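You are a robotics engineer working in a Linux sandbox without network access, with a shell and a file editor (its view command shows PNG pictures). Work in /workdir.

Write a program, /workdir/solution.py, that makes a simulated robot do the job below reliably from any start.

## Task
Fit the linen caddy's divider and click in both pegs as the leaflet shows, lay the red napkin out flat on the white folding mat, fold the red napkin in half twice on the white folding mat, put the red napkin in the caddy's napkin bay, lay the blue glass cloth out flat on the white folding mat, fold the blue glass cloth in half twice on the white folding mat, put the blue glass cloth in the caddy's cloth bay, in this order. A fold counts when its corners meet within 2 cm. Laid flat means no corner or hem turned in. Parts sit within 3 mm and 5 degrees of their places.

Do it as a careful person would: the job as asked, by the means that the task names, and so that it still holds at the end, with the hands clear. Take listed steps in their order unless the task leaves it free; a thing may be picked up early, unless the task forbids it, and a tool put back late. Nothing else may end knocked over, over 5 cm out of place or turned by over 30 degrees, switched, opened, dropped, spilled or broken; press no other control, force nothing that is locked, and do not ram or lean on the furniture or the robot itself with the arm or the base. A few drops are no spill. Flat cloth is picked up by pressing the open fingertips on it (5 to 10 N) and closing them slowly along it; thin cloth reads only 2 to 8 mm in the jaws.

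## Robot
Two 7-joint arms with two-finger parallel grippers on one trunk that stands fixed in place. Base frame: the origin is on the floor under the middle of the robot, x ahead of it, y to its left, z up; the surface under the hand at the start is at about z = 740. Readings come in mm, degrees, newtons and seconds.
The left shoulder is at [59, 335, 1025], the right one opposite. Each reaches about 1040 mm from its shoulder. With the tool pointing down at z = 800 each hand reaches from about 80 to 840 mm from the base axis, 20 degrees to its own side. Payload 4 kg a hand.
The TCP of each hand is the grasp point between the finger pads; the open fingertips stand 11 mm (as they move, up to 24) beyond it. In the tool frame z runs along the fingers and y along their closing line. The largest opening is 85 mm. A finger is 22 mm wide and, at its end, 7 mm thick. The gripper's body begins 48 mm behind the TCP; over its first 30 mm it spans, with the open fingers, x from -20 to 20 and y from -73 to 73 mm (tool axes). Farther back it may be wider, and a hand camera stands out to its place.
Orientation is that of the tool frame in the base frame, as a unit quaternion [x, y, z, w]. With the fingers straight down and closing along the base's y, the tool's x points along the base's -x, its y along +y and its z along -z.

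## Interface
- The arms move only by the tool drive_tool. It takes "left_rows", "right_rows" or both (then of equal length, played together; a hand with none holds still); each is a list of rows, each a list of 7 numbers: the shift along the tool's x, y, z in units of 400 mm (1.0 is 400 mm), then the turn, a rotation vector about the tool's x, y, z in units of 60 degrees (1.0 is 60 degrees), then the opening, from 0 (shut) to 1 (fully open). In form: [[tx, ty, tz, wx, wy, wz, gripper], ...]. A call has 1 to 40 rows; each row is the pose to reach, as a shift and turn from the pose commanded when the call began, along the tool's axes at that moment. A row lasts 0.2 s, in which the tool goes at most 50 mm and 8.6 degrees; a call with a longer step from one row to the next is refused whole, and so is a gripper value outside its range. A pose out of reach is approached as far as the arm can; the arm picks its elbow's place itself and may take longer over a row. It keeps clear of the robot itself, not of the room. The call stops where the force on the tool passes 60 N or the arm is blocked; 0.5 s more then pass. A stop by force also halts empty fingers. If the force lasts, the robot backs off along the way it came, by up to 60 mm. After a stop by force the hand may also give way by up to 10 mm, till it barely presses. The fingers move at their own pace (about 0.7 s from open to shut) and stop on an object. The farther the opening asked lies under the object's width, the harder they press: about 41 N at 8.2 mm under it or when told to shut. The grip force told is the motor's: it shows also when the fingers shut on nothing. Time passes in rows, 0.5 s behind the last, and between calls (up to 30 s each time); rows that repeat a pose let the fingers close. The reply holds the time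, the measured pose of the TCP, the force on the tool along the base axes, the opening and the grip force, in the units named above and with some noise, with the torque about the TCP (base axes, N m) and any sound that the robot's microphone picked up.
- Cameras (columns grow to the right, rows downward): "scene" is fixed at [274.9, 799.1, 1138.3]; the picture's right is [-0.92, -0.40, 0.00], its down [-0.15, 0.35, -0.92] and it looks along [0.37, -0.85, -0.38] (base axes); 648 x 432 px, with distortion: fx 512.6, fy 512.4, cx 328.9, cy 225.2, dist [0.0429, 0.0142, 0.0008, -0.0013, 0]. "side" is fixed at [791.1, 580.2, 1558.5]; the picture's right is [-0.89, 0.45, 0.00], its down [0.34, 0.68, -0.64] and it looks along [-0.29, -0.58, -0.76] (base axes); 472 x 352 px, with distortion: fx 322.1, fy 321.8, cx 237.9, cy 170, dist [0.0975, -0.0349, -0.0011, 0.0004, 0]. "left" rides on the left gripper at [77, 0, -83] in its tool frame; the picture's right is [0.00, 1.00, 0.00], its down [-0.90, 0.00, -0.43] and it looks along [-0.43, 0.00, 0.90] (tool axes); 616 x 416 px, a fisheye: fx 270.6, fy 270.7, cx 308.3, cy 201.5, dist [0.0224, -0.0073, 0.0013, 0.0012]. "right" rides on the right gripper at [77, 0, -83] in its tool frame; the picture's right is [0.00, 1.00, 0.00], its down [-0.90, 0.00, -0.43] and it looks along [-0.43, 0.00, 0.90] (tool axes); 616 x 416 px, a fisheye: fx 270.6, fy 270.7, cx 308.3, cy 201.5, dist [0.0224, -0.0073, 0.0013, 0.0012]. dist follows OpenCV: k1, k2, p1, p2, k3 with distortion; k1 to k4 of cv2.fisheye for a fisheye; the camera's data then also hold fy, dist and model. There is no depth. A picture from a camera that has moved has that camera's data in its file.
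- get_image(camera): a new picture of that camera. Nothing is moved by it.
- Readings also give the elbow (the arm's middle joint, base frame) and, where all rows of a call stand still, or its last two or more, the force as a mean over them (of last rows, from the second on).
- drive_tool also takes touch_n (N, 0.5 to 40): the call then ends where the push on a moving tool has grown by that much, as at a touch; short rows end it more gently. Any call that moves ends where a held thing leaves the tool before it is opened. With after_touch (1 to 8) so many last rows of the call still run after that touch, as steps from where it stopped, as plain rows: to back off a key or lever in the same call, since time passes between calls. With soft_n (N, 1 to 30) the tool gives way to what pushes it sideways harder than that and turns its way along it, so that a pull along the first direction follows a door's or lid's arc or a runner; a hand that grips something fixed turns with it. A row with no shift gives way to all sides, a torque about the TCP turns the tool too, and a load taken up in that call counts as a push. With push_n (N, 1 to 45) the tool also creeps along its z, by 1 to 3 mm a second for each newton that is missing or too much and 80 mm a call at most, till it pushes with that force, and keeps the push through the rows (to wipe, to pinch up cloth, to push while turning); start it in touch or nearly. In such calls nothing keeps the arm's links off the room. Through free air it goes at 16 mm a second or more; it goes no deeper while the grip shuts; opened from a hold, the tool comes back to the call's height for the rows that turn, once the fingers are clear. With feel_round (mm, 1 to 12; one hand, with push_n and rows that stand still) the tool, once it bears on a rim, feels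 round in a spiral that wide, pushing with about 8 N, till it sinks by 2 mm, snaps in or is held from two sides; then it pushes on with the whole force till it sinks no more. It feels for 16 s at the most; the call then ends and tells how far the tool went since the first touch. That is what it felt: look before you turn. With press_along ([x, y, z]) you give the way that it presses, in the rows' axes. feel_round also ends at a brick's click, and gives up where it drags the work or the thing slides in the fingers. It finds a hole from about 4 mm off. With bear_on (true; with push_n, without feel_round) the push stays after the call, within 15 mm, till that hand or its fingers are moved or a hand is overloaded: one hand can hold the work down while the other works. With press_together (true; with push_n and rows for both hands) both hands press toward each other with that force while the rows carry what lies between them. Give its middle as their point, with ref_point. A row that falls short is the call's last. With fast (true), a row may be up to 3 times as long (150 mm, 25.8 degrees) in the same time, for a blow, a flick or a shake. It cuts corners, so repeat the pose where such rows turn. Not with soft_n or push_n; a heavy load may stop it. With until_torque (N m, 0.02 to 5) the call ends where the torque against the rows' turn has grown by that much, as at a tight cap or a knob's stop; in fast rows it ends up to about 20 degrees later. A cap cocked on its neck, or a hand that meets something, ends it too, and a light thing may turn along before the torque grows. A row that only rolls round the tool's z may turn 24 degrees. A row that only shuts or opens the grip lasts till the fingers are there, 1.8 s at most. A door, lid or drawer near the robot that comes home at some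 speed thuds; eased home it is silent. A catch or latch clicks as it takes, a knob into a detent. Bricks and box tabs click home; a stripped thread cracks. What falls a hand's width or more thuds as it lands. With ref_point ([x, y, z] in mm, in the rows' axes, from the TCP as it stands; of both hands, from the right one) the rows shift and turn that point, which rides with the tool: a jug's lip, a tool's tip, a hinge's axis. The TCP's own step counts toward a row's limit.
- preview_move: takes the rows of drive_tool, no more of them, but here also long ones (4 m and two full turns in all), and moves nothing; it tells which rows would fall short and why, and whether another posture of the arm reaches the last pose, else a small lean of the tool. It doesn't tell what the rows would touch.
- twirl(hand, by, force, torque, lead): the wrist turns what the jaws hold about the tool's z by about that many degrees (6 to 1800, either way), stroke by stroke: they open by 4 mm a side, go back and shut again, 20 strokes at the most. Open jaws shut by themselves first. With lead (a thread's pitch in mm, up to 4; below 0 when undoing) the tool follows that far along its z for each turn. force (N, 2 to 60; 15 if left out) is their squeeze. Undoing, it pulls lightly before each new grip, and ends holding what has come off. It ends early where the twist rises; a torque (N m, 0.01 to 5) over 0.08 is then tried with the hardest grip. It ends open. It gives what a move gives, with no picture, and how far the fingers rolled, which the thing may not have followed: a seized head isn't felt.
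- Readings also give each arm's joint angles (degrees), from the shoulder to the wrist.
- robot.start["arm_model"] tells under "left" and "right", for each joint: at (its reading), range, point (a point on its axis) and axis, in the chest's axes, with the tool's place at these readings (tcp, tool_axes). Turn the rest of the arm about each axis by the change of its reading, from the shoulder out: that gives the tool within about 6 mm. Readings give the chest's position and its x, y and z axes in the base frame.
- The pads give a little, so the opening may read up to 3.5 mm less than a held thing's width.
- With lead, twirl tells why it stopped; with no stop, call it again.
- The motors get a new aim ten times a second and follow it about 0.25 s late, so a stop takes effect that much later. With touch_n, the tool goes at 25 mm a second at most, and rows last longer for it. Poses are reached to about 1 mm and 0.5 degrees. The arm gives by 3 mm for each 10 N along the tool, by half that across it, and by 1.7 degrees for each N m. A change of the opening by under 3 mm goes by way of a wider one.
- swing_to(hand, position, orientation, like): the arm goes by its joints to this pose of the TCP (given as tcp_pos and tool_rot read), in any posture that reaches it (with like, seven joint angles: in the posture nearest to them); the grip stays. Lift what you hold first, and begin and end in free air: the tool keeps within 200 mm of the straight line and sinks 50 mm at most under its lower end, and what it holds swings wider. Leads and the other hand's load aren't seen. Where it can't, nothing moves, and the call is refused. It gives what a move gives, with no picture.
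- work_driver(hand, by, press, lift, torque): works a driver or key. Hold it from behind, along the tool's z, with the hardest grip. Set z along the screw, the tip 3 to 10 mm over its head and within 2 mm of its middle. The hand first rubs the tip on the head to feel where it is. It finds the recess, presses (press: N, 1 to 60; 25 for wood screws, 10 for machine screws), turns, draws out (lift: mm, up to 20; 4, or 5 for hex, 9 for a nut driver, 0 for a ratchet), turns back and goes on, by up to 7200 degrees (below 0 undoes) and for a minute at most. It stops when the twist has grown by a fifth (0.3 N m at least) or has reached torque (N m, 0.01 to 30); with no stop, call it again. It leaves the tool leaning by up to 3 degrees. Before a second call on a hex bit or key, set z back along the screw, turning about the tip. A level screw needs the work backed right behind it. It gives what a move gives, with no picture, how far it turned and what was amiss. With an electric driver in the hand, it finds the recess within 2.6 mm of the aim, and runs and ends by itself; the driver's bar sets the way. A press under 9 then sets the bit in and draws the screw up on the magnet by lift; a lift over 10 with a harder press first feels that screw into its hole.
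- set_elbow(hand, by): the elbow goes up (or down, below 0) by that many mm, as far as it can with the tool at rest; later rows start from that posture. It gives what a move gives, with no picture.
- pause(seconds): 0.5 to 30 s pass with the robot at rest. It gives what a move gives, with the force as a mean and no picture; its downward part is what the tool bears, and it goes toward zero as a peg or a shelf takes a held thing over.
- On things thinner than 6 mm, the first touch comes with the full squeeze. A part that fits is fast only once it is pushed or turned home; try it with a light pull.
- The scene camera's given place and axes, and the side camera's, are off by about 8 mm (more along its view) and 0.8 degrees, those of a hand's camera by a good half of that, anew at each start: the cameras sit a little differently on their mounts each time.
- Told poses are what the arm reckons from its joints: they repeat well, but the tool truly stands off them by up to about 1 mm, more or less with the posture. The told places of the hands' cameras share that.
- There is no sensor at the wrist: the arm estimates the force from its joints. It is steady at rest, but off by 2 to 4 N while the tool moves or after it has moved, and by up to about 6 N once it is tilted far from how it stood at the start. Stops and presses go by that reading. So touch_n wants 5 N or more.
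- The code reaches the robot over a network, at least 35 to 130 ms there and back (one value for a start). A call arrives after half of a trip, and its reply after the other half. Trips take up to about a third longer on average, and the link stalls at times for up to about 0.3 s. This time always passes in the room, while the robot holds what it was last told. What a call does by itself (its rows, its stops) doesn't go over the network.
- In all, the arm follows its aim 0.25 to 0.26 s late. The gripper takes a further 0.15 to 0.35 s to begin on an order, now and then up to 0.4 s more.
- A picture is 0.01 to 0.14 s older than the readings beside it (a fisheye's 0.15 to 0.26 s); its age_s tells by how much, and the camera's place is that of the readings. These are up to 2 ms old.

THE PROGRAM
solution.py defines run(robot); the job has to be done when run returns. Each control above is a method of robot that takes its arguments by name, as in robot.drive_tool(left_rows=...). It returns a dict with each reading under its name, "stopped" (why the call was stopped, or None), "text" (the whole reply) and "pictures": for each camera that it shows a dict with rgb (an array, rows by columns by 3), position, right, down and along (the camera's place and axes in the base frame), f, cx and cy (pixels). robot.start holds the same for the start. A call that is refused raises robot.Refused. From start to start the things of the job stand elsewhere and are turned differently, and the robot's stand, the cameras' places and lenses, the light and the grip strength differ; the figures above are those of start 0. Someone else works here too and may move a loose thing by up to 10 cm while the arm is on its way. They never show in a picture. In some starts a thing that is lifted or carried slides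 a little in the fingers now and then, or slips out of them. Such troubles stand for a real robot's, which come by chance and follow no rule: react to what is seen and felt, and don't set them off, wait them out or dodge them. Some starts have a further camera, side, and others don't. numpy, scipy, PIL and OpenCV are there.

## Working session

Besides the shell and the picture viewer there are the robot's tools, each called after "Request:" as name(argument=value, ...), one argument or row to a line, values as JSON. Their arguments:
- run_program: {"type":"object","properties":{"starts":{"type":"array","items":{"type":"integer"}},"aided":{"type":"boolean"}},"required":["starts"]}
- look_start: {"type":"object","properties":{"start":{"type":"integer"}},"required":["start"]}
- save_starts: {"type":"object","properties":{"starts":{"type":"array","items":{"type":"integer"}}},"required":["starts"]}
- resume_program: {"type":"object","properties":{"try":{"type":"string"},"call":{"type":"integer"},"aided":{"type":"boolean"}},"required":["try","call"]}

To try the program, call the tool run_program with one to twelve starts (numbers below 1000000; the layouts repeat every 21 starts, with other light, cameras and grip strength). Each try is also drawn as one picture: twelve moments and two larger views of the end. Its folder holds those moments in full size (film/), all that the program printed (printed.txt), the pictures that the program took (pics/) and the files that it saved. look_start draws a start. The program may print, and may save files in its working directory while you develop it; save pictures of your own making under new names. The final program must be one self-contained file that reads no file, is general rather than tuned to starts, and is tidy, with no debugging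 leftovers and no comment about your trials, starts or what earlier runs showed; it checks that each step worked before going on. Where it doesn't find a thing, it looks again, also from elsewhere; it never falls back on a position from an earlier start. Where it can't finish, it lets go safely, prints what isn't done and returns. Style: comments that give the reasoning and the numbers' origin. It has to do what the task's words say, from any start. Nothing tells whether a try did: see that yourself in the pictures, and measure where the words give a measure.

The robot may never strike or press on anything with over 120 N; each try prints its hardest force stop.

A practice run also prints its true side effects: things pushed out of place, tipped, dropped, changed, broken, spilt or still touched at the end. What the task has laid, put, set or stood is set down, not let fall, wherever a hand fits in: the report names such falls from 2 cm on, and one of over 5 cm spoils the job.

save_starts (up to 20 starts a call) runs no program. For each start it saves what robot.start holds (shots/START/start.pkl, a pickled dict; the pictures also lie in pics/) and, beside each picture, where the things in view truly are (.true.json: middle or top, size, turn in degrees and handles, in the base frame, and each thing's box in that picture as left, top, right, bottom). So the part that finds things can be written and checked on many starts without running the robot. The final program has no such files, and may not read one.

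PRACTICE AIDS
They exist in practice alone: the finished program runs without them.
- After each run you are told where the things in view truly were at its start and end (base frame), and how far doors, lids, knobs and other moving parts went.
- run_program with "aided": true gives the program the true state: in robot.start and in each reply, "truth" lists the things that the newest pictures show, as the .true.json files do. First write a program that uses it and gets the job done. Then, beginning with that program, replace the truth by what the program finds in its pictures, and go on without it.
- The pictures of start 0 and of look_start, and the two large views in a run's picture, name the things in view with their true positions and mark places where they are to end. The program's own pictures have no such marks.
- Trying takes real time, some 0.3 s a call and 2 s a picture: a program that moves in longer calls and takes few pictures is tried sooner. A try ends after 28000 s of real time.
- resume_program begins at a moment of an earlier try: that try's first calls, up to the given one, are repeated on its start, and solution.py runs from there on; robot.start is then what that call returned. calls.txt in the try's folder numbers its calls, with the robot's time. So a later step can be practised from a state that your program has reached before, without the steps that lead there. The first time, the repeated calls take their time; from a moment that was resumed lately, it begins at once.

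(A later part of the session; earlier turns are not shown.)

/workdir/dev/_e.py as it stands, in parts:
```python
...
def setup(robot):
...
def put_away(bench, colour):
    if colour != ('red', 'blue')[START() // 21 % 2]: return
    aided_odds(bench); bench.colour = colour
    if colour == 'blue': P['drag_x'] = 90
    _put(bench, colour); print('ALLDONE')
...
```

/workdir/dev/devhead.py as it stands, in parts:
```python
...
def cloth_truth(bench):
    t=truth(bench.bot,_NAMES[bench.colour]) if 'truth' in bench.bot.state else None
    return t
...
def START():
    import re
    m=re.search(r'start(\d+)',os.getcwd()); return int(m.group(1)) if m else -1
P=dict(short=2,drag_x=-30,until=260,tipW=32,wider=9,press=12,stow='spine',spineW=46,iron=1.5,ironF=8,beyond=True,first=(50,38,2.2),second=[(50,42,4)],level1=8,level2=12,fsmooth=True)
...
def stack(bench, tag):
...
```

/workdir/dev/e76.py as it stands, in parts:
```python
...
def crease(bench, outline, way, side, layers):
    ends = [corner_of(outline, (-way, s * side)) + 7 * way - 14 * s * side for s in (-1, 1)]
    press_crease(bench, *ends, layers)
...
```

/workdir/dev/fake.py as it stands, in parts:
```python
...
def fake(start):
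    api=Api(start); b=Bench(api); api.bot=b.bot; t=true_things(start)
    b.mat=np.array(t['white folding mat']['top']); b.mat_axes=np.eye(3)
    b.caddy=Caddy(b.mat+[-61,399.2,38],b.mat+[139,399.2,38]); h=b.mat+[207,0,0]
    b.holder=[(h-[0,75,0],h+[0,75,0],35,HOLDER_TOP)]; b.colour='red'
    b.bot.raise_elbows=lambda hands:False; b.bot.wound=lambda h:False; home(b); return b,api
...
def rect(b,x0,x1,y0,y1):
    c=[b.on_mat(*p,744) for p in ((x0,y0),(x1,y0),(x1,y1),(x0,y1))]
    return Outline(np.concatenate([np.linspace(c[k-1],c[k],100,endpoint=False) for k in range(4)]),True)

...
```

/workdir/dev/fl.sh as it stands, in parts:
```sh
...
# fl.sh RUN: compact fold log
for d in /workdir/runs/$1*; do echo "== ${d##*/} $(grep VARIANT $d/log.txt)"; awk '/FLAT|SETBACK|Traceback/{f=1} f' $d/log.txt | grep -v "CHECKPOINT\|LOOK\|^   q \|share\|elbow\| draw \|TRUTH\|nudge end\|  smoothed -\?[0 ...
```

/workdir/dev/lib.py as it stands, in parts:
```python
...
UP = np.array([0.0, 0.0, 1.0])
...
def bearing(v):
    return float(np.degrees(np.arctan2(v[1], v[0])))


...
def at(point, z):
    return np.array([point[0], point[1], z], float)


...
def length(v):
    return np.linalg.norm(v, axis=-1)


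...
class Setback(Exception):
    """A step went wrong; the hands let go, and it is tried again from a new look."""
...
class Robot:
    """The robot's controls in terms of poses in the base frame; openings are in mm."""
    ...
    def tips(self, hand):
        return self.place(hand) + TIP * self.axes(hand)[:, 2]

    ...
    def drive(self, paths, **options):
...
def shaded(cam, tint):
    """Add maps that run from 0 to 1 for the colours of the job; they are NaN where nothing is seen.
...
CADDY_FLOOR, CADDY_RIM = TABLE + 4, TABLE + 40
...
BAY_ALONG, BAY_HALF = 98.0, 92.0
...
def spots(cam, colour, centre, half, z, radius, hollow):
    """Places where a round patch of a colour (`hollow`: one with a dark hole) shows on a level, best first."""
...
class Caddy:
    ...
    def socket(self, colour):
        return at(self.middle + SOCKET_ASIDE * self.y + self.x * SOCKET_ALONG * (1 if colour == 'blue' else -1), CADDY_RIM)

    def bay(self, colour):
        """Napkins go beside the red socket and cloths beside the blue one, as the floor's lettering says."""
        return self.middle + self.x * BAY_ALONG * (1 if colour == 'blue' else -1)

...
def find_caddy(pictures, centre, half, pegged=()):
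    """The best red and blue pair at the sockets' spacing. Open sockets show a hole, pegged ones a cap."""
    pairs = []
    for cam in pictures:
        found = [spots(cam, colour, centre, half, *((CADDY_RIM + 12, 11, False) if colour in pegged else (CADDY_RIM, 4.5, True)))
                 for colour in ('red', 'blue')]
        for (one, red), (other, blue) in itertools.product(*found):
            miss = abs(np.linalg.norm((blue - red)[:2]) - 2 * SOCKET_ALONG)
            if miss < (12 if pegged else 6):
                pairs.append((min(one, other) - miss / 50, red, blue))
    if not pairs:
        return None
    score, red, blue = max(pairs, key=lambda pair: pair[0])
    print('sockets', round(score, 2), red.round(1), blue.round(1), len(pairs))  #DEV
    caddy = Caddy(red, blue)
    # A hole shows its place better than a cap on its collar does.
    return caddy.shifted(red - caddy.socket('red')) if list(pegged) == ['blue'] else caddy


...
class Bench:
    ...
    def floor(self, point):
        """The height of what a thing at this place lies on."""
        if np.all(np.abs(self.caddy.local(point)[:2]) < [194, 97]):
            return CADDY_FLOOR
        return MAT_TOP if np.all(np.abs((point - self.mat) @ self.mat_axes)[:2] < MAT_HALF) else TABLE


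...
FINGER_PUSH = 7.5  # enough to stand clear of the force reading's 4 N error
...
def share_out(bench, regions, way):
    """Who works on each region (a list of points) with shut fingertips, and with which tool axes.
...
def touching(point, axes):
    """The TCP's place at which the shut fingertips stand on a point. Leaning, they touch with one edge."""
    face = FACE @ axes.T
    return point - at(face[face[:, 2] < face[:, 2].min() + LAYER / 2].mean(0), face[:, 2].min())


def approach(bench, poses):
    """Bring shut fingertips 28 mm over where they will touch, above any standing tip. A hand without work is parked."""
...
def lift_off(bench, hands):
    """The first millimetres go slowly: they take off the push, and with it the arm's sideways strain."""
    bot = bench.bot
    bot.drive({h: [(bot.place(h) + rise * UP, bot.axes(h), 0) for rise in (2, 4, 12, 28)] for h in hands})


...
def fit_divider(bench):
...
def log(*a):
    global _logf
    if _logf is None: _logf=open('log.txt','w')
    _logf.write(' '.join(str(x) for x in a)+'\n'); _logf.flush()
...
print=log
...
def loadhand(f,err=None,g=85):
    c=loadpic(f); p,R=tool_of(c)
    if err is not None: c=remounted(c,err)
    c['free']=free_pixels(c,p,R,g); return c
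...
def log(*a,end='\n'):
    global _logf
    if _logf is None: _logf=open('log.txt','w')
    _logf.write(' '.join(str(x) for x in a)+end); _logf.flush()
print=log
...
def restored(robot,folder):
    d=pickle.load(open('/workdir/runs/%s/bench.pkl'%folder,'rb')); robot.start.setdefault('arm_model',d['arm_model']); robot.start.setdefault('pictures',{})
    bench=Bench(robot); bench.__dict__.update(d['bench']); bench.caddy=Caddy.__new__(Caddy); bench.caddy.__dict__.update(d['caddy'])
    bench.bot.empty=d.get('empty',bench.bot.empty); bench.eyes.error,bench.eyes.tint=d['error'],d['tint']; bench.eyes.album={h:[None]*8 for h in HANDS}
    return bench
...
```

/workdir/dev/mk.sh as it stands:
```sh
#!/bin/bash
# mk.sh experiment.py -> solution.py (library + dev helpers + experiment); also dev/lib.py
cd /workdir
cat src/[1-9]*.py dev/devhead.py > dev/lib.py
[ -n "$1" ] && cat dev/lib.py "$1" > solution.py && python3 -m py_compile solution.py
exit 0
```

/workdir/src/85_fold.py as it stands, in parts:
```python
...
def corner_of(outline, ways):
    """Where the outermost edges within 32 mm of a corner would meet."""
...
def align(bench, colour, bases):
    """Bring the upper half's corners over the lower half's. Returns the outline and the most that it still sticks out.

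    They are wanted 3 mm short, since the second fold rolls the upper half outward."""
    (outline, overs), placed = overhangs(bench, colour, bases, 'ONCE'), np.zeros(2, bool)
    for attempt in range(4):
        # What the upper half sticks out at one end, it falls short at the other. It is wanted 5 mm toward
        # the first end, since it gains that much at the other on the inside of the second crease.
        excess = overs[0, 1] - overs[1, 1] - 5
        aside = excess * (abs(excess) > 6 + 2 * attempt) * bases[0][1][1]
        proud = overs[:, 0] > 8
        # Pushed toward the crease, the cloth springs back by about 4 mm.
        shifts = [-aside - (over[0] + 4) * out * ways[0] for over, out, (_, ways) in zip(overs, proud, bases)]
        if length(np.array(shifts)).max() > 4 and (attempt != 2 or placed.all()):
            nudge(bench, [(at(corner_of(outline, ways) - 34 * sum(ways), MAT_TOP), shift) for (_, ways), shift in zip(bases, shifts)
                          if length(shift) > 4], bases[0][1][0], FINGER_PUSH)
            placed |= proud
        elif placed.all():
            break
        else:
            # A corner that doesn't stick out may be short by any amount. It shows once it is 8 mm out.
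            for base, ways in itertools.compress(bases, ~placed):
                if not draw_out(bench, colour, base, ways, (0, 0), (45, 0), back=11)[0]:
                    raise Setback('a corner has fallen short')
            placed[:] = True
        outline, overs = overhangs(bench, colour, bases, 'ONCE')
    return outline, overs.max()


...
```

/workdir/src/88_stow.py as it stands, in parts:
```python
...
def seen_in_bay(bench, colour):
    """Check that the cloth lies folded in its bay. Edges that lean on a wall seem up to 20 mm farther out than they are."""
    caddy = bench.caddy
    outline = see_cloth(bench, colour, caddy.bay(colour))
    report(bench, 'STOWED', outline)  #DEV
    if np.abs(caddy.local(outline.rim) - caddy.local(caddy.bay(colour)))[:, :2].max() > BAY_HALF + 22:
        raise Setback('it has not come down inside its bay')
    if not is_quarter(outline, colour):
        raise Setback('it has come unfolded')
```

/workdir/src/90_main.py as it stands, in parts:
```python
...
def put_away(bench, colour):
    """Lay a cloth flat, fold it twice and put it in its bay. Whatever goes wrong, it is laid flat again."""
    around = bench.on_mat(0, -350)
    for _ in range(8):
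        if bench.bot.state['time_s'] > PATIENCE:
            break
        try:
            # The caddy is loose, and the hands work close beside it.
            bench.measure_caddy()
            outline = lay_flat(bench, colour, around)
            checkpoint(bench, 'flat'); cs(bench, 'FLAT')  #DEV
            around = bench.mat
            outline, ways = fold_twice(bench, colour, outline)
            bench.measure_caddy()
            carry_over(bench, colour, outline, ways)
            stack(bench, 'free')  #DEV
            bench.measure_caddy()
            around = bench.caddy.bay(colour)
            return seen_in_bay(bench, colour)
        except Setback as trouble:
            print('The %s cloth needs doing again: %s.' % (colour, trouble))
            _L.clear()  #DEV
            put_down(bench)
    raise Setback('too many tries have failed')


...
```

```bash
cd /workdir; cat src/30_eyes.py | sed -n 1,172p; ls runs/083_start4166/pics | wc -l; ls runs/083_start4166/pics | tail -150 | grep left.png | tr '\n' ' '
```

```text
# ---------------------------------------------------------------- pictures

TABLE = 740.0  # height of the work surface, as the robot's description gives it


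def camera_axes(cam):
    return np.array([cam['right'], cam['down'], cam['along']], float).T


def remounted(cam, error):
    """A picture's camera after a shift (mm) and a turn (degrees) in its own axes."""
    axes = camera_axes(cam)
    turned = axes @ Rotation.from_rotvec(np.radians(error[3:])).as_matrix()
    return dict(cam, position=cam['position'] + axes @ error[:3],
                right=turned[:, 0], down=turned[:, 1], along=turned[:, 2])


def free_pixels(cam, place, axes, opening):
    """The pixels of a hand's picture that lie inside the lens circle and show no gripper."""
    rows, columns = np.indices(cam['rgb'].shape[:2])
    free = (np.hypot(columns - cam['cx'], rows - cam['cy']) < 1.08 * cam['f']).astype(np.uint8)
    # Cross-sections (half width, inner y, outer y, z) of a finger and of the body, 2 mm too large.
    gap, tip = opening / 2, 26 - 13 * (opening / Robot.FULL) ** 3
    pad = [(13, gap - 2, gap + 10, tip), (14, gap - 2, gap + 12, tip - 40)]
    links = [(19, gap - 4, gap + 24, tip - 40), (20, 0, 48 + gap / 2, -62)]
    body = [(39, 0, 48, -62), (42, 0, 76, -85)]
    for side in (1, -1):
        for part in (pad, links, body):
            ends = np.array([[(x, side * y, z) for x in (-half, half) for y in np.linspace(inner, outer, 5)]
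                             for half, inner, outer, z in part])
            points = np.concatenate([ends[0] + (ends[1] - ends[0]) * s for s in np.linspace(0, 1, 5)])
            cv2.fillConvexPoly(free, cv2.convexHull(project(cam, points @ axes.T + place).astype(np.int32)), 0)
    return free


class TopView:
    """A picture redrawn as seen from straight above, true to scale on the level z."""

    def __init__(self, cam, centre, half, z, scale=1.0):
        self.cam, self.scale, self.z = cam, scale, z
        self.origin = np.array(centre[:2], float) - half
        steps = np.arange(0, 2 * half, scale)
        self.grid = np.stack(np.meshgrid(self.origin[0] + steps, self.origin[1] + steps, [z], indexing='ij'), -1)[:, :, 0]
        pixels = project(cam, self.grid).astype(np.float32)
        self.rgb = cv2.remap(cam['rgb'], pixels, None, cv2.INTER_LINEAR)
        self.seen = cv2.remap(cam['free'], pixels, None, cv2.INTER_NEAREST) > 0

    def points(self, cells):
        """Base-frame points of cells given as OpenCV gives them (column, row)."""
        flat = self.origin + np.asarray(cells, float)[..., ::-1] * self.scale
        return np.concatenate([flat, np.full_like(flat[..., :1], self.z)], -1)

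    def sample(self, values, points):
        cells = (np.asarray(points, float)[..., :2] - self.origin) / self.scale
        return ndimage.map_coordinates(values.astype(np.float32), np.moveaxis(cells, -1, 0), order=1, mode='nearest')


def mount_error(pictures, centre):
    """How a hand camera sits off its told place, from pictures of one scene out of several poses.

    The rays to a feature from two poses must meet."""
    sift, found = cv2.SIFT_create(contrastThreshold=0.012), []
    for cam in pictures:
        view = TopView(cam, centre, 450, TABLE + 10, 1.2)
        marks, looks = sift.detectAndCompute(cv2.cvtColor(view.rgb, cv2.COLOR_RGB2GRAY),
                                             ndimage.binary_erosion(view.seen, iterations=8).astype(np.uint8))
        if len(marks) > 1:
            found.append((cam, view.points([mark.pt for mark in marks]), looks))
    pairs = []
    for (one, here, looks), (other, there, others) in itertools.combinations(found, 2):
        # Things on the table are under 60 mm high, so a true match is never far off in the top view.
        nearby = (np.linalg.norm(here[:, None] - there, axis=2) < 45).astype(np.uint8)
        matches = [m[0] for m in cv2.BFMatcher().knnMatch(looks, others, k=2, mask=nearby)
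                   if len(m) == 2 and m[0].distance < min(0.75 * m[1].distance, 250)]
        if matches:
            pairs.append((one, project(one, here[[m.queryIdx for m in matches]]),
                          other, project(other, there[[m.trainIdx for m in matches]])))

    def misses(error):
        """By how many pixels each pair of rays fails to meet."""
        out = [np.zeros(0)]
        for one, here, other, there in pairs:
            one, other = remounted(one, error), remounted(other, error)
            a, b, base = rays(one, here), rays(other, there), unit(other['position'] - one['position'])
            out.append(one['f'] * np.cross(a, b) @ base / np.sqrt((np.cross(base, a) ** 2 + np.cross(base, b) ** 2).sum(1)))
        return np.concatenate(out)

    usual = np.array([4, 4, 7, 0.4, 0.4, 0.4])  # the description's figures for a hand camera
    error = np.zeros(6)
    for limit in (10, 4, 2, 1.2):
        good = np.abs(misses(error)) < limit
        error = optimize.least_squares(lambda e: np.r_[misses(e)[good] / 0.4, e / usual], error, loss='soft_l1').x
    return error


def shaded(cam, tint):
    """Add maps that run from 0 to 1 for the colours of the job; they are NaN where nothing is seen.

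    They rest on colour ratios, which shadows leave alone. Against the mat's white, log(r/g) and
    log(b/g) are about (0.17, -0.25) for wood, (0.8, 0) for the red things and (-0.4, 0.4) for the
    blue ones. The divider is (-0.03, 0.05) and half as bright as the mat, the caddy's walls (0.03, -0.07)."""
    rgb = cv2.GaussianBlur(cam['rgb'].astype(np.float32), (0, 0), 0.7) / tint + 6
    r, b = np.log(rgb[..., 0] / rgb[..., 1]), np.log(rgb[..., 2] / rgb[..., 1])
    light = rgb.max(2)
    neutral = np.clip(1.3 - np.hypot(r, b) / 0.2, 0, 1)
    sample = (cam['free'] > 0) & (neutral > 0.8) & (cam['rgb'].max(2) < 245)
    light /= max(np.percentile(light[sample], 80) if sample.any() else 0, np.median(light[cam['free'] > 0]))
    dull = np.minimum.reduce([neutral, (0.8 - light) / 0.2, (light - 0.1) / 0.1])
    grey = np.minimum(dull, cv2.GaussianBlur(b - r, (0, 0), 1) / 0.06)
    # Within 3 pixels of wood the divider's faint tint is drowned, so there it is taken from farther in.
    by_wood = cv2.dilate(r - b, np.ones((7, 7))) > 0.22
    maps = {'red': (r + np.minimum(b, 0)) / 0.45, 'blue': np.minimum(2 * b, b - r) / 0.45, 'light': light / 2,
            'white': np.minimum(neutral, (light - 0.3) / 0.25),
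            'grey': np.where(by_wood, np.minimum(dull, cv2.dilate(grey, np.ones((7, 7)))), grey)}
    return dict(cam, **{name: np.where(cam['free'] > 0, np.clip(values, 0, 1), np.nan).astype(np.float32)
                        for name, values in maps.items()})


def shown(cam, name, points):
    """One of the maps of shaded() at points of the base frame."""
    return ndimage.map_coordinates(cam[name], np.moveaxis(project(cam, points)[..., ::-1], -1, 0), order=1, cval=np.nan)


class Eyes:
    """The hand cameras, corrected for how they sit on their mounts and for their colour casts."""

    def __init__(self, bot):
        self.bot = bot
        self.error = {h: np.zeros(6) for h in HANDS}
        self.tint = {h: np.ones(3, np.float32) for h in HANDS}
        self.album = {h: [self.noted(h, bot.state['pictures'][h])] if h in bot.state['pictures'] else [] for h in HANDS}

    def noted(self, hand, cam):
        cam = {key: np.array(value) if isinstance(value, list) else value for key, value in cam.items()}
        return dict(cam, hand=hand, gripper=(self.bot.place(hand), self.bot.axes(hand), self.bot.opening(hand)))

    def masked(self, cam):
        return dict(cam, free=free_pixels(remounted(cam, self.error[cam['hand']]), *cam['gripper']))

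    def corrected(self, cam):
        return shaded(remounted(self.masked(cam), self.error[cam['hand']]), self.tint[cam['hand']])

    def learn_mount(self, hand, centre):
        self.error[hand] = mount_error([self.masked(cam) for cam in self.album[hand]], centre)
        print('mount', hand, self.error[hand].round(2))  #DEV

    def learn_tint(self, hand, mat):
        """The mat is white, so its colour in the pictures is the camera's cast."""
        points = mat + grid(np.arange(-120, 121, 12), np.arange(-120, 121, 12), 0)
        colours = []
        for cam in map(self.corrected, self.album[hand]):
            columns, rows = project(cam, points[shown(cam, 'white', points) > 0.3]).astype(int).T
            colours.append(cam['rgb'][rows, columns])
        colours = np.concatenate(colours)
        if len(colours) > 50:
            tint = np.median(colours / colours.mean(1, keepdims=True), 0)
            self.tint[hand] = tint.astype(np.float32)

    def look(self, hand, learn=None):
        """A new picture. With `learn` (the place looked at) it also serves to refine the mount."""
        cam = self.noted(hand, self.bot.picture(hand))
        if learn is not None and len(self.album[hand]) < 8:
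            self.album[hand].append(cam)
            self.learn_mount(hand, learn)
        return self.corrected(cam)

    def view(self, hand, target, height, yaws=None, back=0.0, learn=False):
        """Go where the target can be seen, and look. Two rows of rest outlast the picture's age."""
        self.bot.travel({hand: self.bot.viewing(hand, target, height, yaws, back)}, rest=2)
        return self.look(hand, target if learn else None)
162
012_left.png 015_left.png 020_left.png 044_left.png 097_left.png 194_left.png 196_left.png 198_left.png 200_left.png 226_left.png 245_left.png 247_left.png 249_left.png 252_left.png 258_left.png 272_left.png 274_left.png 278_left.png 280_left.png 287_left.png 293_left.png 295_left.png 309_left.png 331_left.png 337_left.png 343_left.png 346_left.png 367_left.png 
```

```bash
cd /workdir; sed -n '/^def spots/,/^class Caddy/p' src/40_find.py; sed -n 1,40p src/40_find.py; grep -nE "get_image" runs/083_start4166/calls.txt | grep left | cut -c1-90 | head -14; python3 - <<'E'
import cv2,numpy as np
ims=[cv2.imread('/workdir/runs/083_start4166/pics/%s_left.png'%n) for n in ('097','245','247','252')]
cv2.imwrite('/workdir/view/a.png',np.vstack([np.hstack(ims[:2]),np.hstack(ims[2:])]))
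E
```

```text
def spots(cam, colour, centre, half, z, radius, hollow):
    """Places where a round patch of a colour (`hollow`: one with a dark hole) shows on a level, best first."""
    places = TopView(cam, centre, half, z, 1.0).grid
    values, light = np.nan_to_num(shown(cam, colour, places)), np.nan_to_num(shown(cam, 'light', places))

    def ring(image, inner, outer):
        distance = np.hypot(*np.indices((51, 51)) - 25)
        weights = (np.clip(outer - distance + 0.5, 0, 1) - np.clip(inner - distance + 0.5, 0, 1) * (inner > 0)).astype(np.float32)
        return cv2.filter2D(image, -1, weights / weights.sum())
    if hollow:
        score = ring(values, radius + 2, radius + 5) ** 2 * (1 - ring(light, 0, radius) / (ring(light, radius, radius + 4) + 0.01))
    else:
        score = ring(values, 0, radius) - ring(values, radius + 8, radius + 14)
    found = []
    for row, column in np.argwhere((score == ndimage.maximum_filter(score, 21)) & (score > 0.2))[:200]:
        weights = np.clip(score - 0.8 * score[row, column], 0, None)[max(row - 5, 0):row + 6, max(column - 5, 0):column + 6]
        near = places[max(row - 5, 0):row + 6, max(column - 5, 0):column + 6]
        found.append((float(score[row, column]), np.tensordot(weights / weights.sum(), near, 2)))
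    return sorted(found, key=lambda spot: -spot[0])[:12]


class Caddy:


# ---------------------------------------------------------------- finding rigid things
# A pose is (x, y, z, yaw, pitch, roll). All sizes were measured on the things themselves.

MAT_TOP = TABLE + 2
MAT_HALF = np.array([172.0, 175.0])
CADDY_FLOOR, CADDY_RIM = TABLE + 4, TABLE + 40
SOCKET_ALONG, SOCKET_ASIDE = 100.0, 110.7  # from the middle of the divider's slot
BAY_ALONG, BAY_HALF = 98.0, 92.0
HOLDER_TOP = TABLE + 14
DIVIDER_OUTLINE = [(-94, -25), (94, -25), (94, 11), (30, 25), (-30, 25), (-94, 11)]
PEG_CIRCLES = np.array([(14, 11), (9, 11), (-6, 9), (-14, 4)], float)  # height and radius: cap, body, stem
ON_HOLDER = [(HOLDER_TOP + 25, 0, 0)]
# Dropped, the divider lies flat or stands, either of them with an end on a wall, or it leans on a wall with its side.
ANY_LIE = [(MAT_TOP + 2, 0, 90), (CADDY_RIM + 2, 0, 90), (TABLE + 25, (-13, 13), 90), (TABLE + 22, 0, (45, 135)),
           (MAT_TOP + 25, 0, 0), (CADDY_RIM + 25, 0, 0), (CADDY_RIM + 11, (-15, 15), 0)]
PEG_LYING = 82.0  # on the rims of its cap and body a peg lies 8 degrees off level


def pose_axes(poses):
    return Rotation.from_euler('ZYX', np.asarray(poses)[..., 3:], degrees=True).as_matrix()


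def slab(outline, thickness, spacing):
    """A flat shape in its x-z plane, as a function from eye points to its silhouette and outward ways."""
    corners = np.insert(np.array(outline, float), 1, 0, axis=1)
    edges = np.roll(corners, -1, 0) - corners
    counts = np.ceil(np.linalg.norm(edges, axis=1) / spacing).astype(int)
    points = np.concatenate([c + e * (np.arange(n)[:, None] + 0.5) / n for c, e, n in zip(corners, edges, counts)])
    along = np.repeat(unit(edges), counts, 0)
    normal = np.array([0.0, 1.0, 0.0])

    def silhouette(eyes):
        outward = unit(np.cross(along, eyes[:, None] - points)) * -np.sign(eyes[:, None, 1:2])
        return points + np.sign(outward[..., 1:2]) * normal * thickness / 2, outward
    return silhouette


def peg_silhouette(eyes):
```

View /workdir/view/a.png

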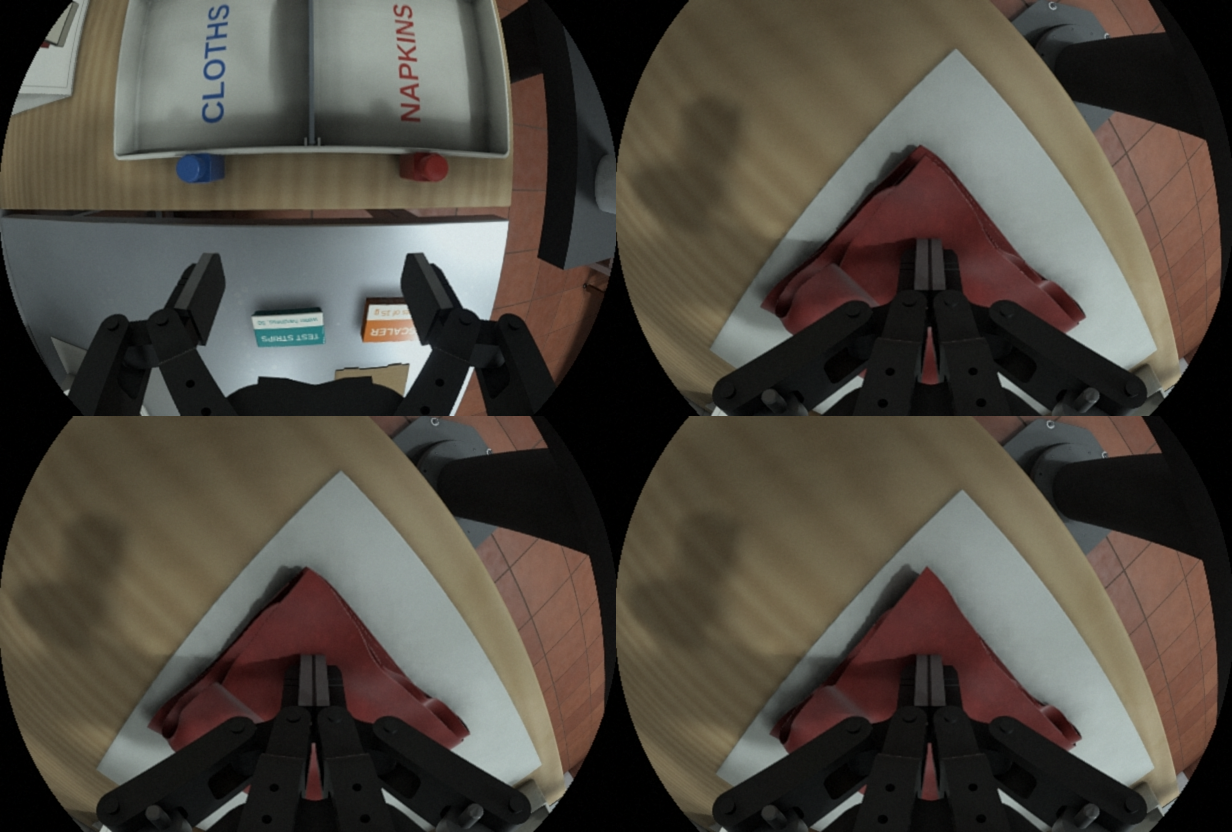

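```bash
cd /workdir; python3 - <<'E'
def sub(f,a,b):
    s=open(f).read(); assert s.count(a)==1,(f,a[:50],s.count(a)); open(f,'w').write(s.replace(a,b))
f='src/40_find.py'
sub(f,'''        found = [spots(cam, colour, centre, half, *((CADDY_RIM + 12, 11, False) if colour in pegged else (CADDY_RIM, 4.5, True)))
                 for colour in ('red', 'blue')]
''','''        # A cap and the collar under it show as one patch, whose middle lies at the rim's height.
        found = [spots(cam, colour, centre, half, CADDY_RIM, *((12, False) if colour in pegged else (4.5, True)))
                 for colour in ('red', 'blue')]
''')
sub(f,'''            if miss < (12 if pegged else 6):
                pairs.append((min(one, other) - miss / 50, red, blue))
''','''            # A letter scores up to 0.35 as a cap, and a check of the glass cloth 0.65, so the nearer pair is favoured.
            if miss < (14 if pegged else 6) and (len(pegged) < 2 or min(one, other) > 0.45):
                pairs.append((min(one, other) - miss / 50 - bool(pegged) * length(((red + blue) / 2 - centre)[:2]) / 600, red, blue))
''')
E
dev/mk.sh; cd dev; cat > c1.py <<'E'
import glob,re,sys
import lib
from lib import *
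import builtins
lib.print=lambda *a,**k: out.append(a)
for d in sorted(glob.glob('/workdir/runs/083_*')):
    B=pickle.load(open(d+'/bench.pkl','rb')) if os.path.exists(d+'/bench.pkl') else None
    if B is None: continue
    tr=re.findall(r"true \[([\d.]+), ([\d.]+)\] (\S+) \['blue', 'red'\]",open(d+'/log.txt').read())[0]
    mid=np.array([float(tr[0]),float(tr[1])-12.6+110.7,780]); s=d[-4:]
    for f in sorted(glob.glob(d+'/pics/*_left.png')):
        c=json.load(open(f.replace('.png','.json')))
        if int(os.path.basename(f)[:3])>90 and abs(c['position'][2]-1000)<6 and abs(c['position'][0]-mid[0])<90:
            cam=shaded(loadhand(f,B['error']['left']),B['tint']['left']); out=[]
            k=find_caddy([cam],mid,250,['blue','red'])
            s+=' | '+('None' if k is None else '%.2f d%.0f %s %.1f'%(out[0][1],length(out[0][2]-out[0][3]),((k.socket('red')+k.socket('blue'))/2-mid)[:2].round().astype(int).tolist(),bearing(k.x)))
    builtins.print(s)
E
python3 c1.py; cd ..; for d in runs/083_*; do echo "== ${d: -4}"; grep -E "^   ways|overs|draw [lr].*SPREAD" $d/log.txt | sed -E 's/ SPREAD.*//; s/ +/ /g; s/grown//; s/\.0//g; s/ t[0-9]+$//' | tr '\n' ';' | cut -c1-640; echo; done
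```

```text
4053 | 0.82 d201 [-2, 0] -0.2 | 0.83 d201 [0, 0] -0.2 | 0.83 d200 [-1, 0] -0.2
4075 | 0.84 d200 [-3, 0] -0.5 | 0.83 d201 [-3, 0] -0.6 | 0.83 d200 [-3, 0] -0.6
4098 | 0.85 d199 [0, 1] 0.2 | 0.83 d200 [2, 1] -0.0 | 0.84 d199 [-1, 1] 0.1 | 0.78 d204 [1, 3] 0.4
4120 | 0.76 d204 [0, -2] 0.2 | 0.77 d204 [0, -2] 0.1 | 0.77 d204 [0, -2] 0.1
4142 | 0.72 d206 [2, 1] -0.1 | 0.74 d205 [3, 1] -0.1 | 0.74 d205 [2, 1] -0.1
4166 | 0.86 d200 [-1, -3] -0.0 | 0.83 d198 [-1, -3] 0.0 | 0.84 d202 [1, 4] -0.2 | 0.81 d198 [-1, -3] -0.0 | 0.80 d203 [2, -1] 0.1 | 0.56 d206 [76, 43] -17.1
4211 | 0.81 d202 [-1, 0] -0.2 | 0.75 d204 [1, 0] -0.3 | 0.77 d203 [1, 0] -0.2
4256 | 0.76 d204 [2, 0] -0.4 | 0.76 d204 [3, 1] -0.6 | 0.73 d205 [3, 1] -0.6
4279 | 0.84 d201 [0, -1] -0.2 | 0.82 d202 [1, -1] -0.2 | 0.84 d201 [0, -1] -0.2
4301 | 0.74 d205 [0, -1] 0.2 | 0.75 d205 [0, -1] 0.2 | 0.76 d204 [0, -1] 0.3
== 4053
 ways -180 -90 53; overs [[1, 6], [-2, -1]]; overs [[1, 5], [-1, -1]]; ways -180 -90 57; overs [[-5, 0]]; draw l [2. 1.]  [0.5 0.5] [0.5 0.5]; draw l [6. 4.]  [1. 0.5] [0.5 0.5]; draw l [10. 8.]  [2.5 2. ] [1.5 1.5]; draw l [12. 10.]  [5. 4.] [3. 3.]; overs [[-2, 7]];

== 4075
 ways 180 -90 96; ways 180 90 73; ways 0 -90 42; overs [[0, 7], [-2, 2]]; overs [[-1, 13], [-2, 2]]; ways 180 -90 96; ways 180 90 104; overs [[0, 1]]; draw l [3. 2.]  [ 0. -1.] [ 0. -1.]; draw l [7. 4.]  [0. 0.5] [0. 1.5]; draw l [10. 8.]  [1. 3.] [1. 2.5]; draw l [13. 9.]  [3.5 4. ] [3. 2.]; overs [[3, 8]];

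== 4098
 ways -180 -90 61; overs [[-2, 2], [2, 4]]; overs [[-1, 5], [2, 3]]; overs [[-2, 6], [12, 4]]; overs [[-1, 4], [2, 4]]; ways -180 -90 62; overs [[-3, 3]]; draw l [4. 3.]  [ 0.5 -0.5] [ 0.5 -0.5]; draw l [6. 5.]  [1.5 0. ] [1. 1.]; draw l [10. 7.]  [3.5 1. ] [2.5 1. ]; draw l [11. 10.]  [4.5 6. ] [2. 4.]; overs [[3, 7]];

== 4120
 ways 180 -90 23; overs [[-1, 4], [-1, 0]]; overs [[-1, 4], [-0, 1]]; ways 180 -90 36; overs [[0, -1]]; draw l [4. 1.]  [2.5 0. ] [2.5 0. ]; draw l [7. 3.]  [6. 0.5] [4. 0.]; draw l [11. 7.]  [9. 0.5] [4.5 0.5]; draw l [11. 10.]  [9.5 2.5] [5.5 2. ]; draw l [12. 13.]  [10.5 4.5] [1. 2.5]; overs [[10, 5]];

== 4142
 ways 180 -90 135; ways 180 90 137; ways 0 -90 164; ways 0 90 163; overs [[10, 7], [6, -8]]; overs [[11, 6], [2, -8]]; overs [[10, 7], [1, -8]]; overs [[10, 7], [2, -8]]; overs [[10, 7], [2, -8]]; ways 180 -90 105; ways 180 90 136; overs [[2, -4]]; draw l [ 3. -1.]  [10.5 1.5] [10.5 1.5]; draw l [6. 1.]  [12.5 2. ] [2. 0.5]; draw l [10. 4.]  [11.5 1.5] [1.5 0. ]; draw l [10. 7.]  [13. 1.5] [3.5 1. ]; draw l [10. 10.]  [17. 2.5] [6.5 1. ]; draw l [11. 14.]  [27.5 3.5] [7.5 1.5]; overs [[7, 3]];

== 4166
 ways -180 -90 17; overs [[-3, 2], [-2, -1]]; overs [[-3, 5], [-2, -1]]; ways -180 -90 24; overs [[-6, -0]]; draw l [3. 1.]  [0.5 0. ] [0.5 0. ]; draw l [7. 4.]  [2. 4.] [2. 4.]; draw l [10. 5.]  [5. 5.] [3. 1.]; overs [[-0, 7]];

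== 4189

== 4211
 ways -180 -90 58; overs [[-2, 6], [-3, -2]]; overs [[-2, 6], [-2, -2]]; ways -180 -90 138; ways -180 90 187; overs [[-5, 1]]; draw l [3. 1.]  [0. 0.] [0. 0.]; draw l [7. 4.]  [0.5 1.5] [0.5 1.5]; draw l [10. 7.]  [4. 5.] [3.5 4. ]; overs [[-3, 11]];

== 4234

== 4256
 ways 180 -90 28; overs [[5, 0], [5, -0]]; overs [[9, 0], [10, 0]]; overs [[9, 0], [7, 0]]; overs [[2, 0], [7, 0]]; ways 180 -90 28; overs [[-2, 3]]; draw l [3. 3.]  [0.5 1. ] [0.5 1. ]; draw l [6. 5.]  [0.5 0.5] [ 0. -0.5]; draw l [10. 8.]  [0.5 1. ] [0.5 0.5]; draw l [13. 12.]  [0.5 1.5] [0. 1.]; draw l [16. 15.]  [2.5 4. ] [2. 3.]; draw l [20. 16.]  [5. 5.] [3. 1.5]; overs [[2, 9]];

== 4279
 ways 180 -90 118; ways 180 90 95; ways 0 -90 153; ways 0 90 100; overs [[-1, 4], [-1, -1]]; overs [[-1, 4], [-1, 1]]; ways 180 -90 173; ways 180 90 84; overs [[7, 1]]; draw r [2. 0.]  [0.5 0. ] [0.5 0. ]; draw r [6. 3.]  [0. 0.] [0. 0.]; draw r [9. 6.]  [2.5 0.5] [3. 0.5]; draw r [11. 10.]  [6. 1.5] [3.5 1. ]; draw r [11. 13.]  [9.5 4. ] [4. 2.5]; overs [[8, 13]];

== 4301
 ways -180 -90 18; overs [[1, 5], [2, -0]]; overs [[0, 5], [1, -0]]; ways -180 -90 26; overs [[-5, -1]]; draw l [ 3. -0.]  [0.5 0. ] [0.5 0. ]; draw l [6. 3.]  [0.5 0.5] [0.5 0.5]; draw l [10. 6.]  [2. 0.5] [2. 0.5]; draw l [14. 10.]  [3.5 0.5] [2.5 0. ]; draw l [14. 13.]  [3.5 0.5] [0.5 0. ]; draw l [14. 16.]  [3.5 2.5] [0. 2.]; overs [[-0, 1]];
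```

```bash
cd /workdir; python3 - <<'E'
def sub(f,a,b):
    s=open(f).read(); assert s.count(a)==1,(f,a[:50],s.count(a)); open(f,'w').write(s.replace(a,b))
f='src/85_fold.py'
sub(f,'''It is wanted 5 mm toward
        # the first end, since it gains that much at the other on the inside of the second crease.
        excess = overs[0, 1] - overs[1, 1] - 5''','''It is wanted 12 mm toward
        # the first end, since it gains that much at the other on the inside of the second crease.
        excess = overs[0, 1] - overs[1, 1] - 12''')
f='src/88_stow.py'
sub(f,"        raise Setback('it has come unfolded')\n",'''        raise Setback('it has come unfolded')
    return outline


def draw_back(bench, colour, outline, ways):
    """Dragging leaves the top layer about 17 mm off the open corner. A fingertip draws it back."""
    caddy = bench.caddy
    ways = np.array([-caddy.y, np.cross(*ways)[2] * caddy.x])
    inside = np.minimum(ways @ (corner_of(outline, ways) - caddy.bay(colour)), BAY_HALF - 8) - (48, 40)
    try:
        nudge(bench, [(caddy.bay(colour) + inside @ ways + 3 * UP, 22 * ways[0])], ways[0], FINGER_PUSH)
    except Setback as trouble:
        print('Smoothing the %s cloth in its bay: %s.' % (colour, trouble))
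''')
sub('src/90_main.py',"            return seen_in_bay(bench, colour)\n","            draw_back(bench, colour, seen_in_bay(bench, colour), ways)\n            return seen_in_bay(bench, colour)\n")
E
echo "P.update(first=(((40, 3.2), (40, 3.2)), (6, 6), (-10, 14)))" >> dev/devhead.py
cat > dev/e84.py <<'E'
_odds = corner_odds
def aided_odds(bench):
    def corner_odds(outline, trail):
        vertices, odds = _odds(outline, trail); t = cloth_truth(bench)
        if not t: return vertices, odds
        T = np.array(t['own_corners'])
        return vertices, [0.95 if length((T - v.point)[:, :2]).min() < 18 else min(o, 0.5) for v, o in zip(vertices, odds)]
    globals()['corner_odds'] = corner_odds
class Enough(BaseException): pass
_note, _nudge = Robot.note, nudge
def note(self, reply):
    _note(self, reply)
    if self.state['time_s'] > 660: raise Enough()
    return reply
Robot.note = note
def nudge(bench, shifts, way, force):
    (point, shift), bot = shifts[0], bench.bot
    if bench.floor(point) != CADDY_FLOOR or 'stack' not in _L: return _nudge(bench, shifts, way, force)
    (hand, (_, axes)), = share_out(bench, [[point, point + shift]], way)[0].items()
    place = touching(point, axes); approach(bench, {hand: (place, axes)})
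    bot.drive({hand: [(place + rise * UP, axes, 0) for rise in (16, 7, 7, 7, 7)]}, push_n=force); stack(bench, 'bay 0')
    for k in range(1, 5):
        bot.drive({hand: [(at(place + (7 * k - b) * way, bot.place(hand)[2]), axes, 0) for b in (3.5, 0, 0)]}, push_n=force); stack(bench, 'bay %d' % (7 * k))
    lift_off(bench, [hand]); stack(bench, 'bay off')
def run(robot):
    try:
        bench = setup(robot); fit_divider(bench); aided_odds(bench)
        colour = bench.colour = ('red', 'blue')[START() // 21 % 2]
        if colour == 'blue': P['drag_x'] = 45
        put_away(bench, colour); print('ALLDONE')
    except Enough: print('ENOUGH')
    except Exception: print(traceback.format_exc())
E
cat dev/setup_part.py dev/e84.py > dev/_e.py; dev/mk.sh dev/_e.py; cd dev; cat > f20.py <<'E'
from fake import *
for s in (3,1,10,16):
  b,api=fake(s); x,y=np.eye(3)[:2]; lib.print=print
  for col,c in (('red',-59),('blue',137)):
    for w in ((-y,-x),(y,-x)):
      lib.draw_back(b,col,rect(b,c-80,c+80,205,370),w); print(s,col,(b.bot.tips('left')-b.caddy.bay(col)).round(),(b.bot.tips('right')-b.caddy.bay(col)).round())
E
python3 f20.py 2>&1 | grep -v "nudge end" | paste - - | tail -16;  python3 -c "
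print([21*(205+i)+l for i,l in enumerate([2,7,9,12,15,18,19,20,6,8,14,17])])"
```

```text
   share [0]	3 red [ 85. 278. 193.] [-40. -57.  38.]
   share [0]	3 red [ 85. 278. 193.] [ 40. -57.  38.]
   share [0]	3 blue [-40. -57.  38.] [-111. -785.  193.]
   share [0]	3 blue [ 40. -57.  38.] [-111. -785.  193.]
   share [0]	1 red [135. 378. 193.] [-40. -57.  38.]
   share [0]	1 red [135. 378. 193.] [ 40. -57.  38.]
   share [0]	1 blue [-61. 378. 193.] [-40. -57.  38.]
   share [0]	1 blue [ 40. -57.  38.] [ -61. -685.  193.]
   share [0]	10 red [-65. 328. 193.] [-40. -57.  38.]
   share [0]	10 red [ 40. -57.  38.] [ -65. -735.  193.]
   share [0]	10 blue [-40. -57.  38.] [-261. -735.  193.]
   share [2]	10 blue [ 49. -57.  40.] [-261. -735.  193.]
   share [0]	16 red [ 86. 228. 193.] [-40. -57.  38.]
   share [1]	16 red [ 86. 228. 193.] [ 40. -51.  39.]
   share [0]	16 blue [-40. -57.  38.] [-110. -835.  193.]
   share [0]	16 blue [ 40. -57.  38.] [-110. -835.  193.]
[4307, 4333, 4356, 4380, 4404, 4428, 4450, 4472, 4479, 4502, 4529, 4553]
```

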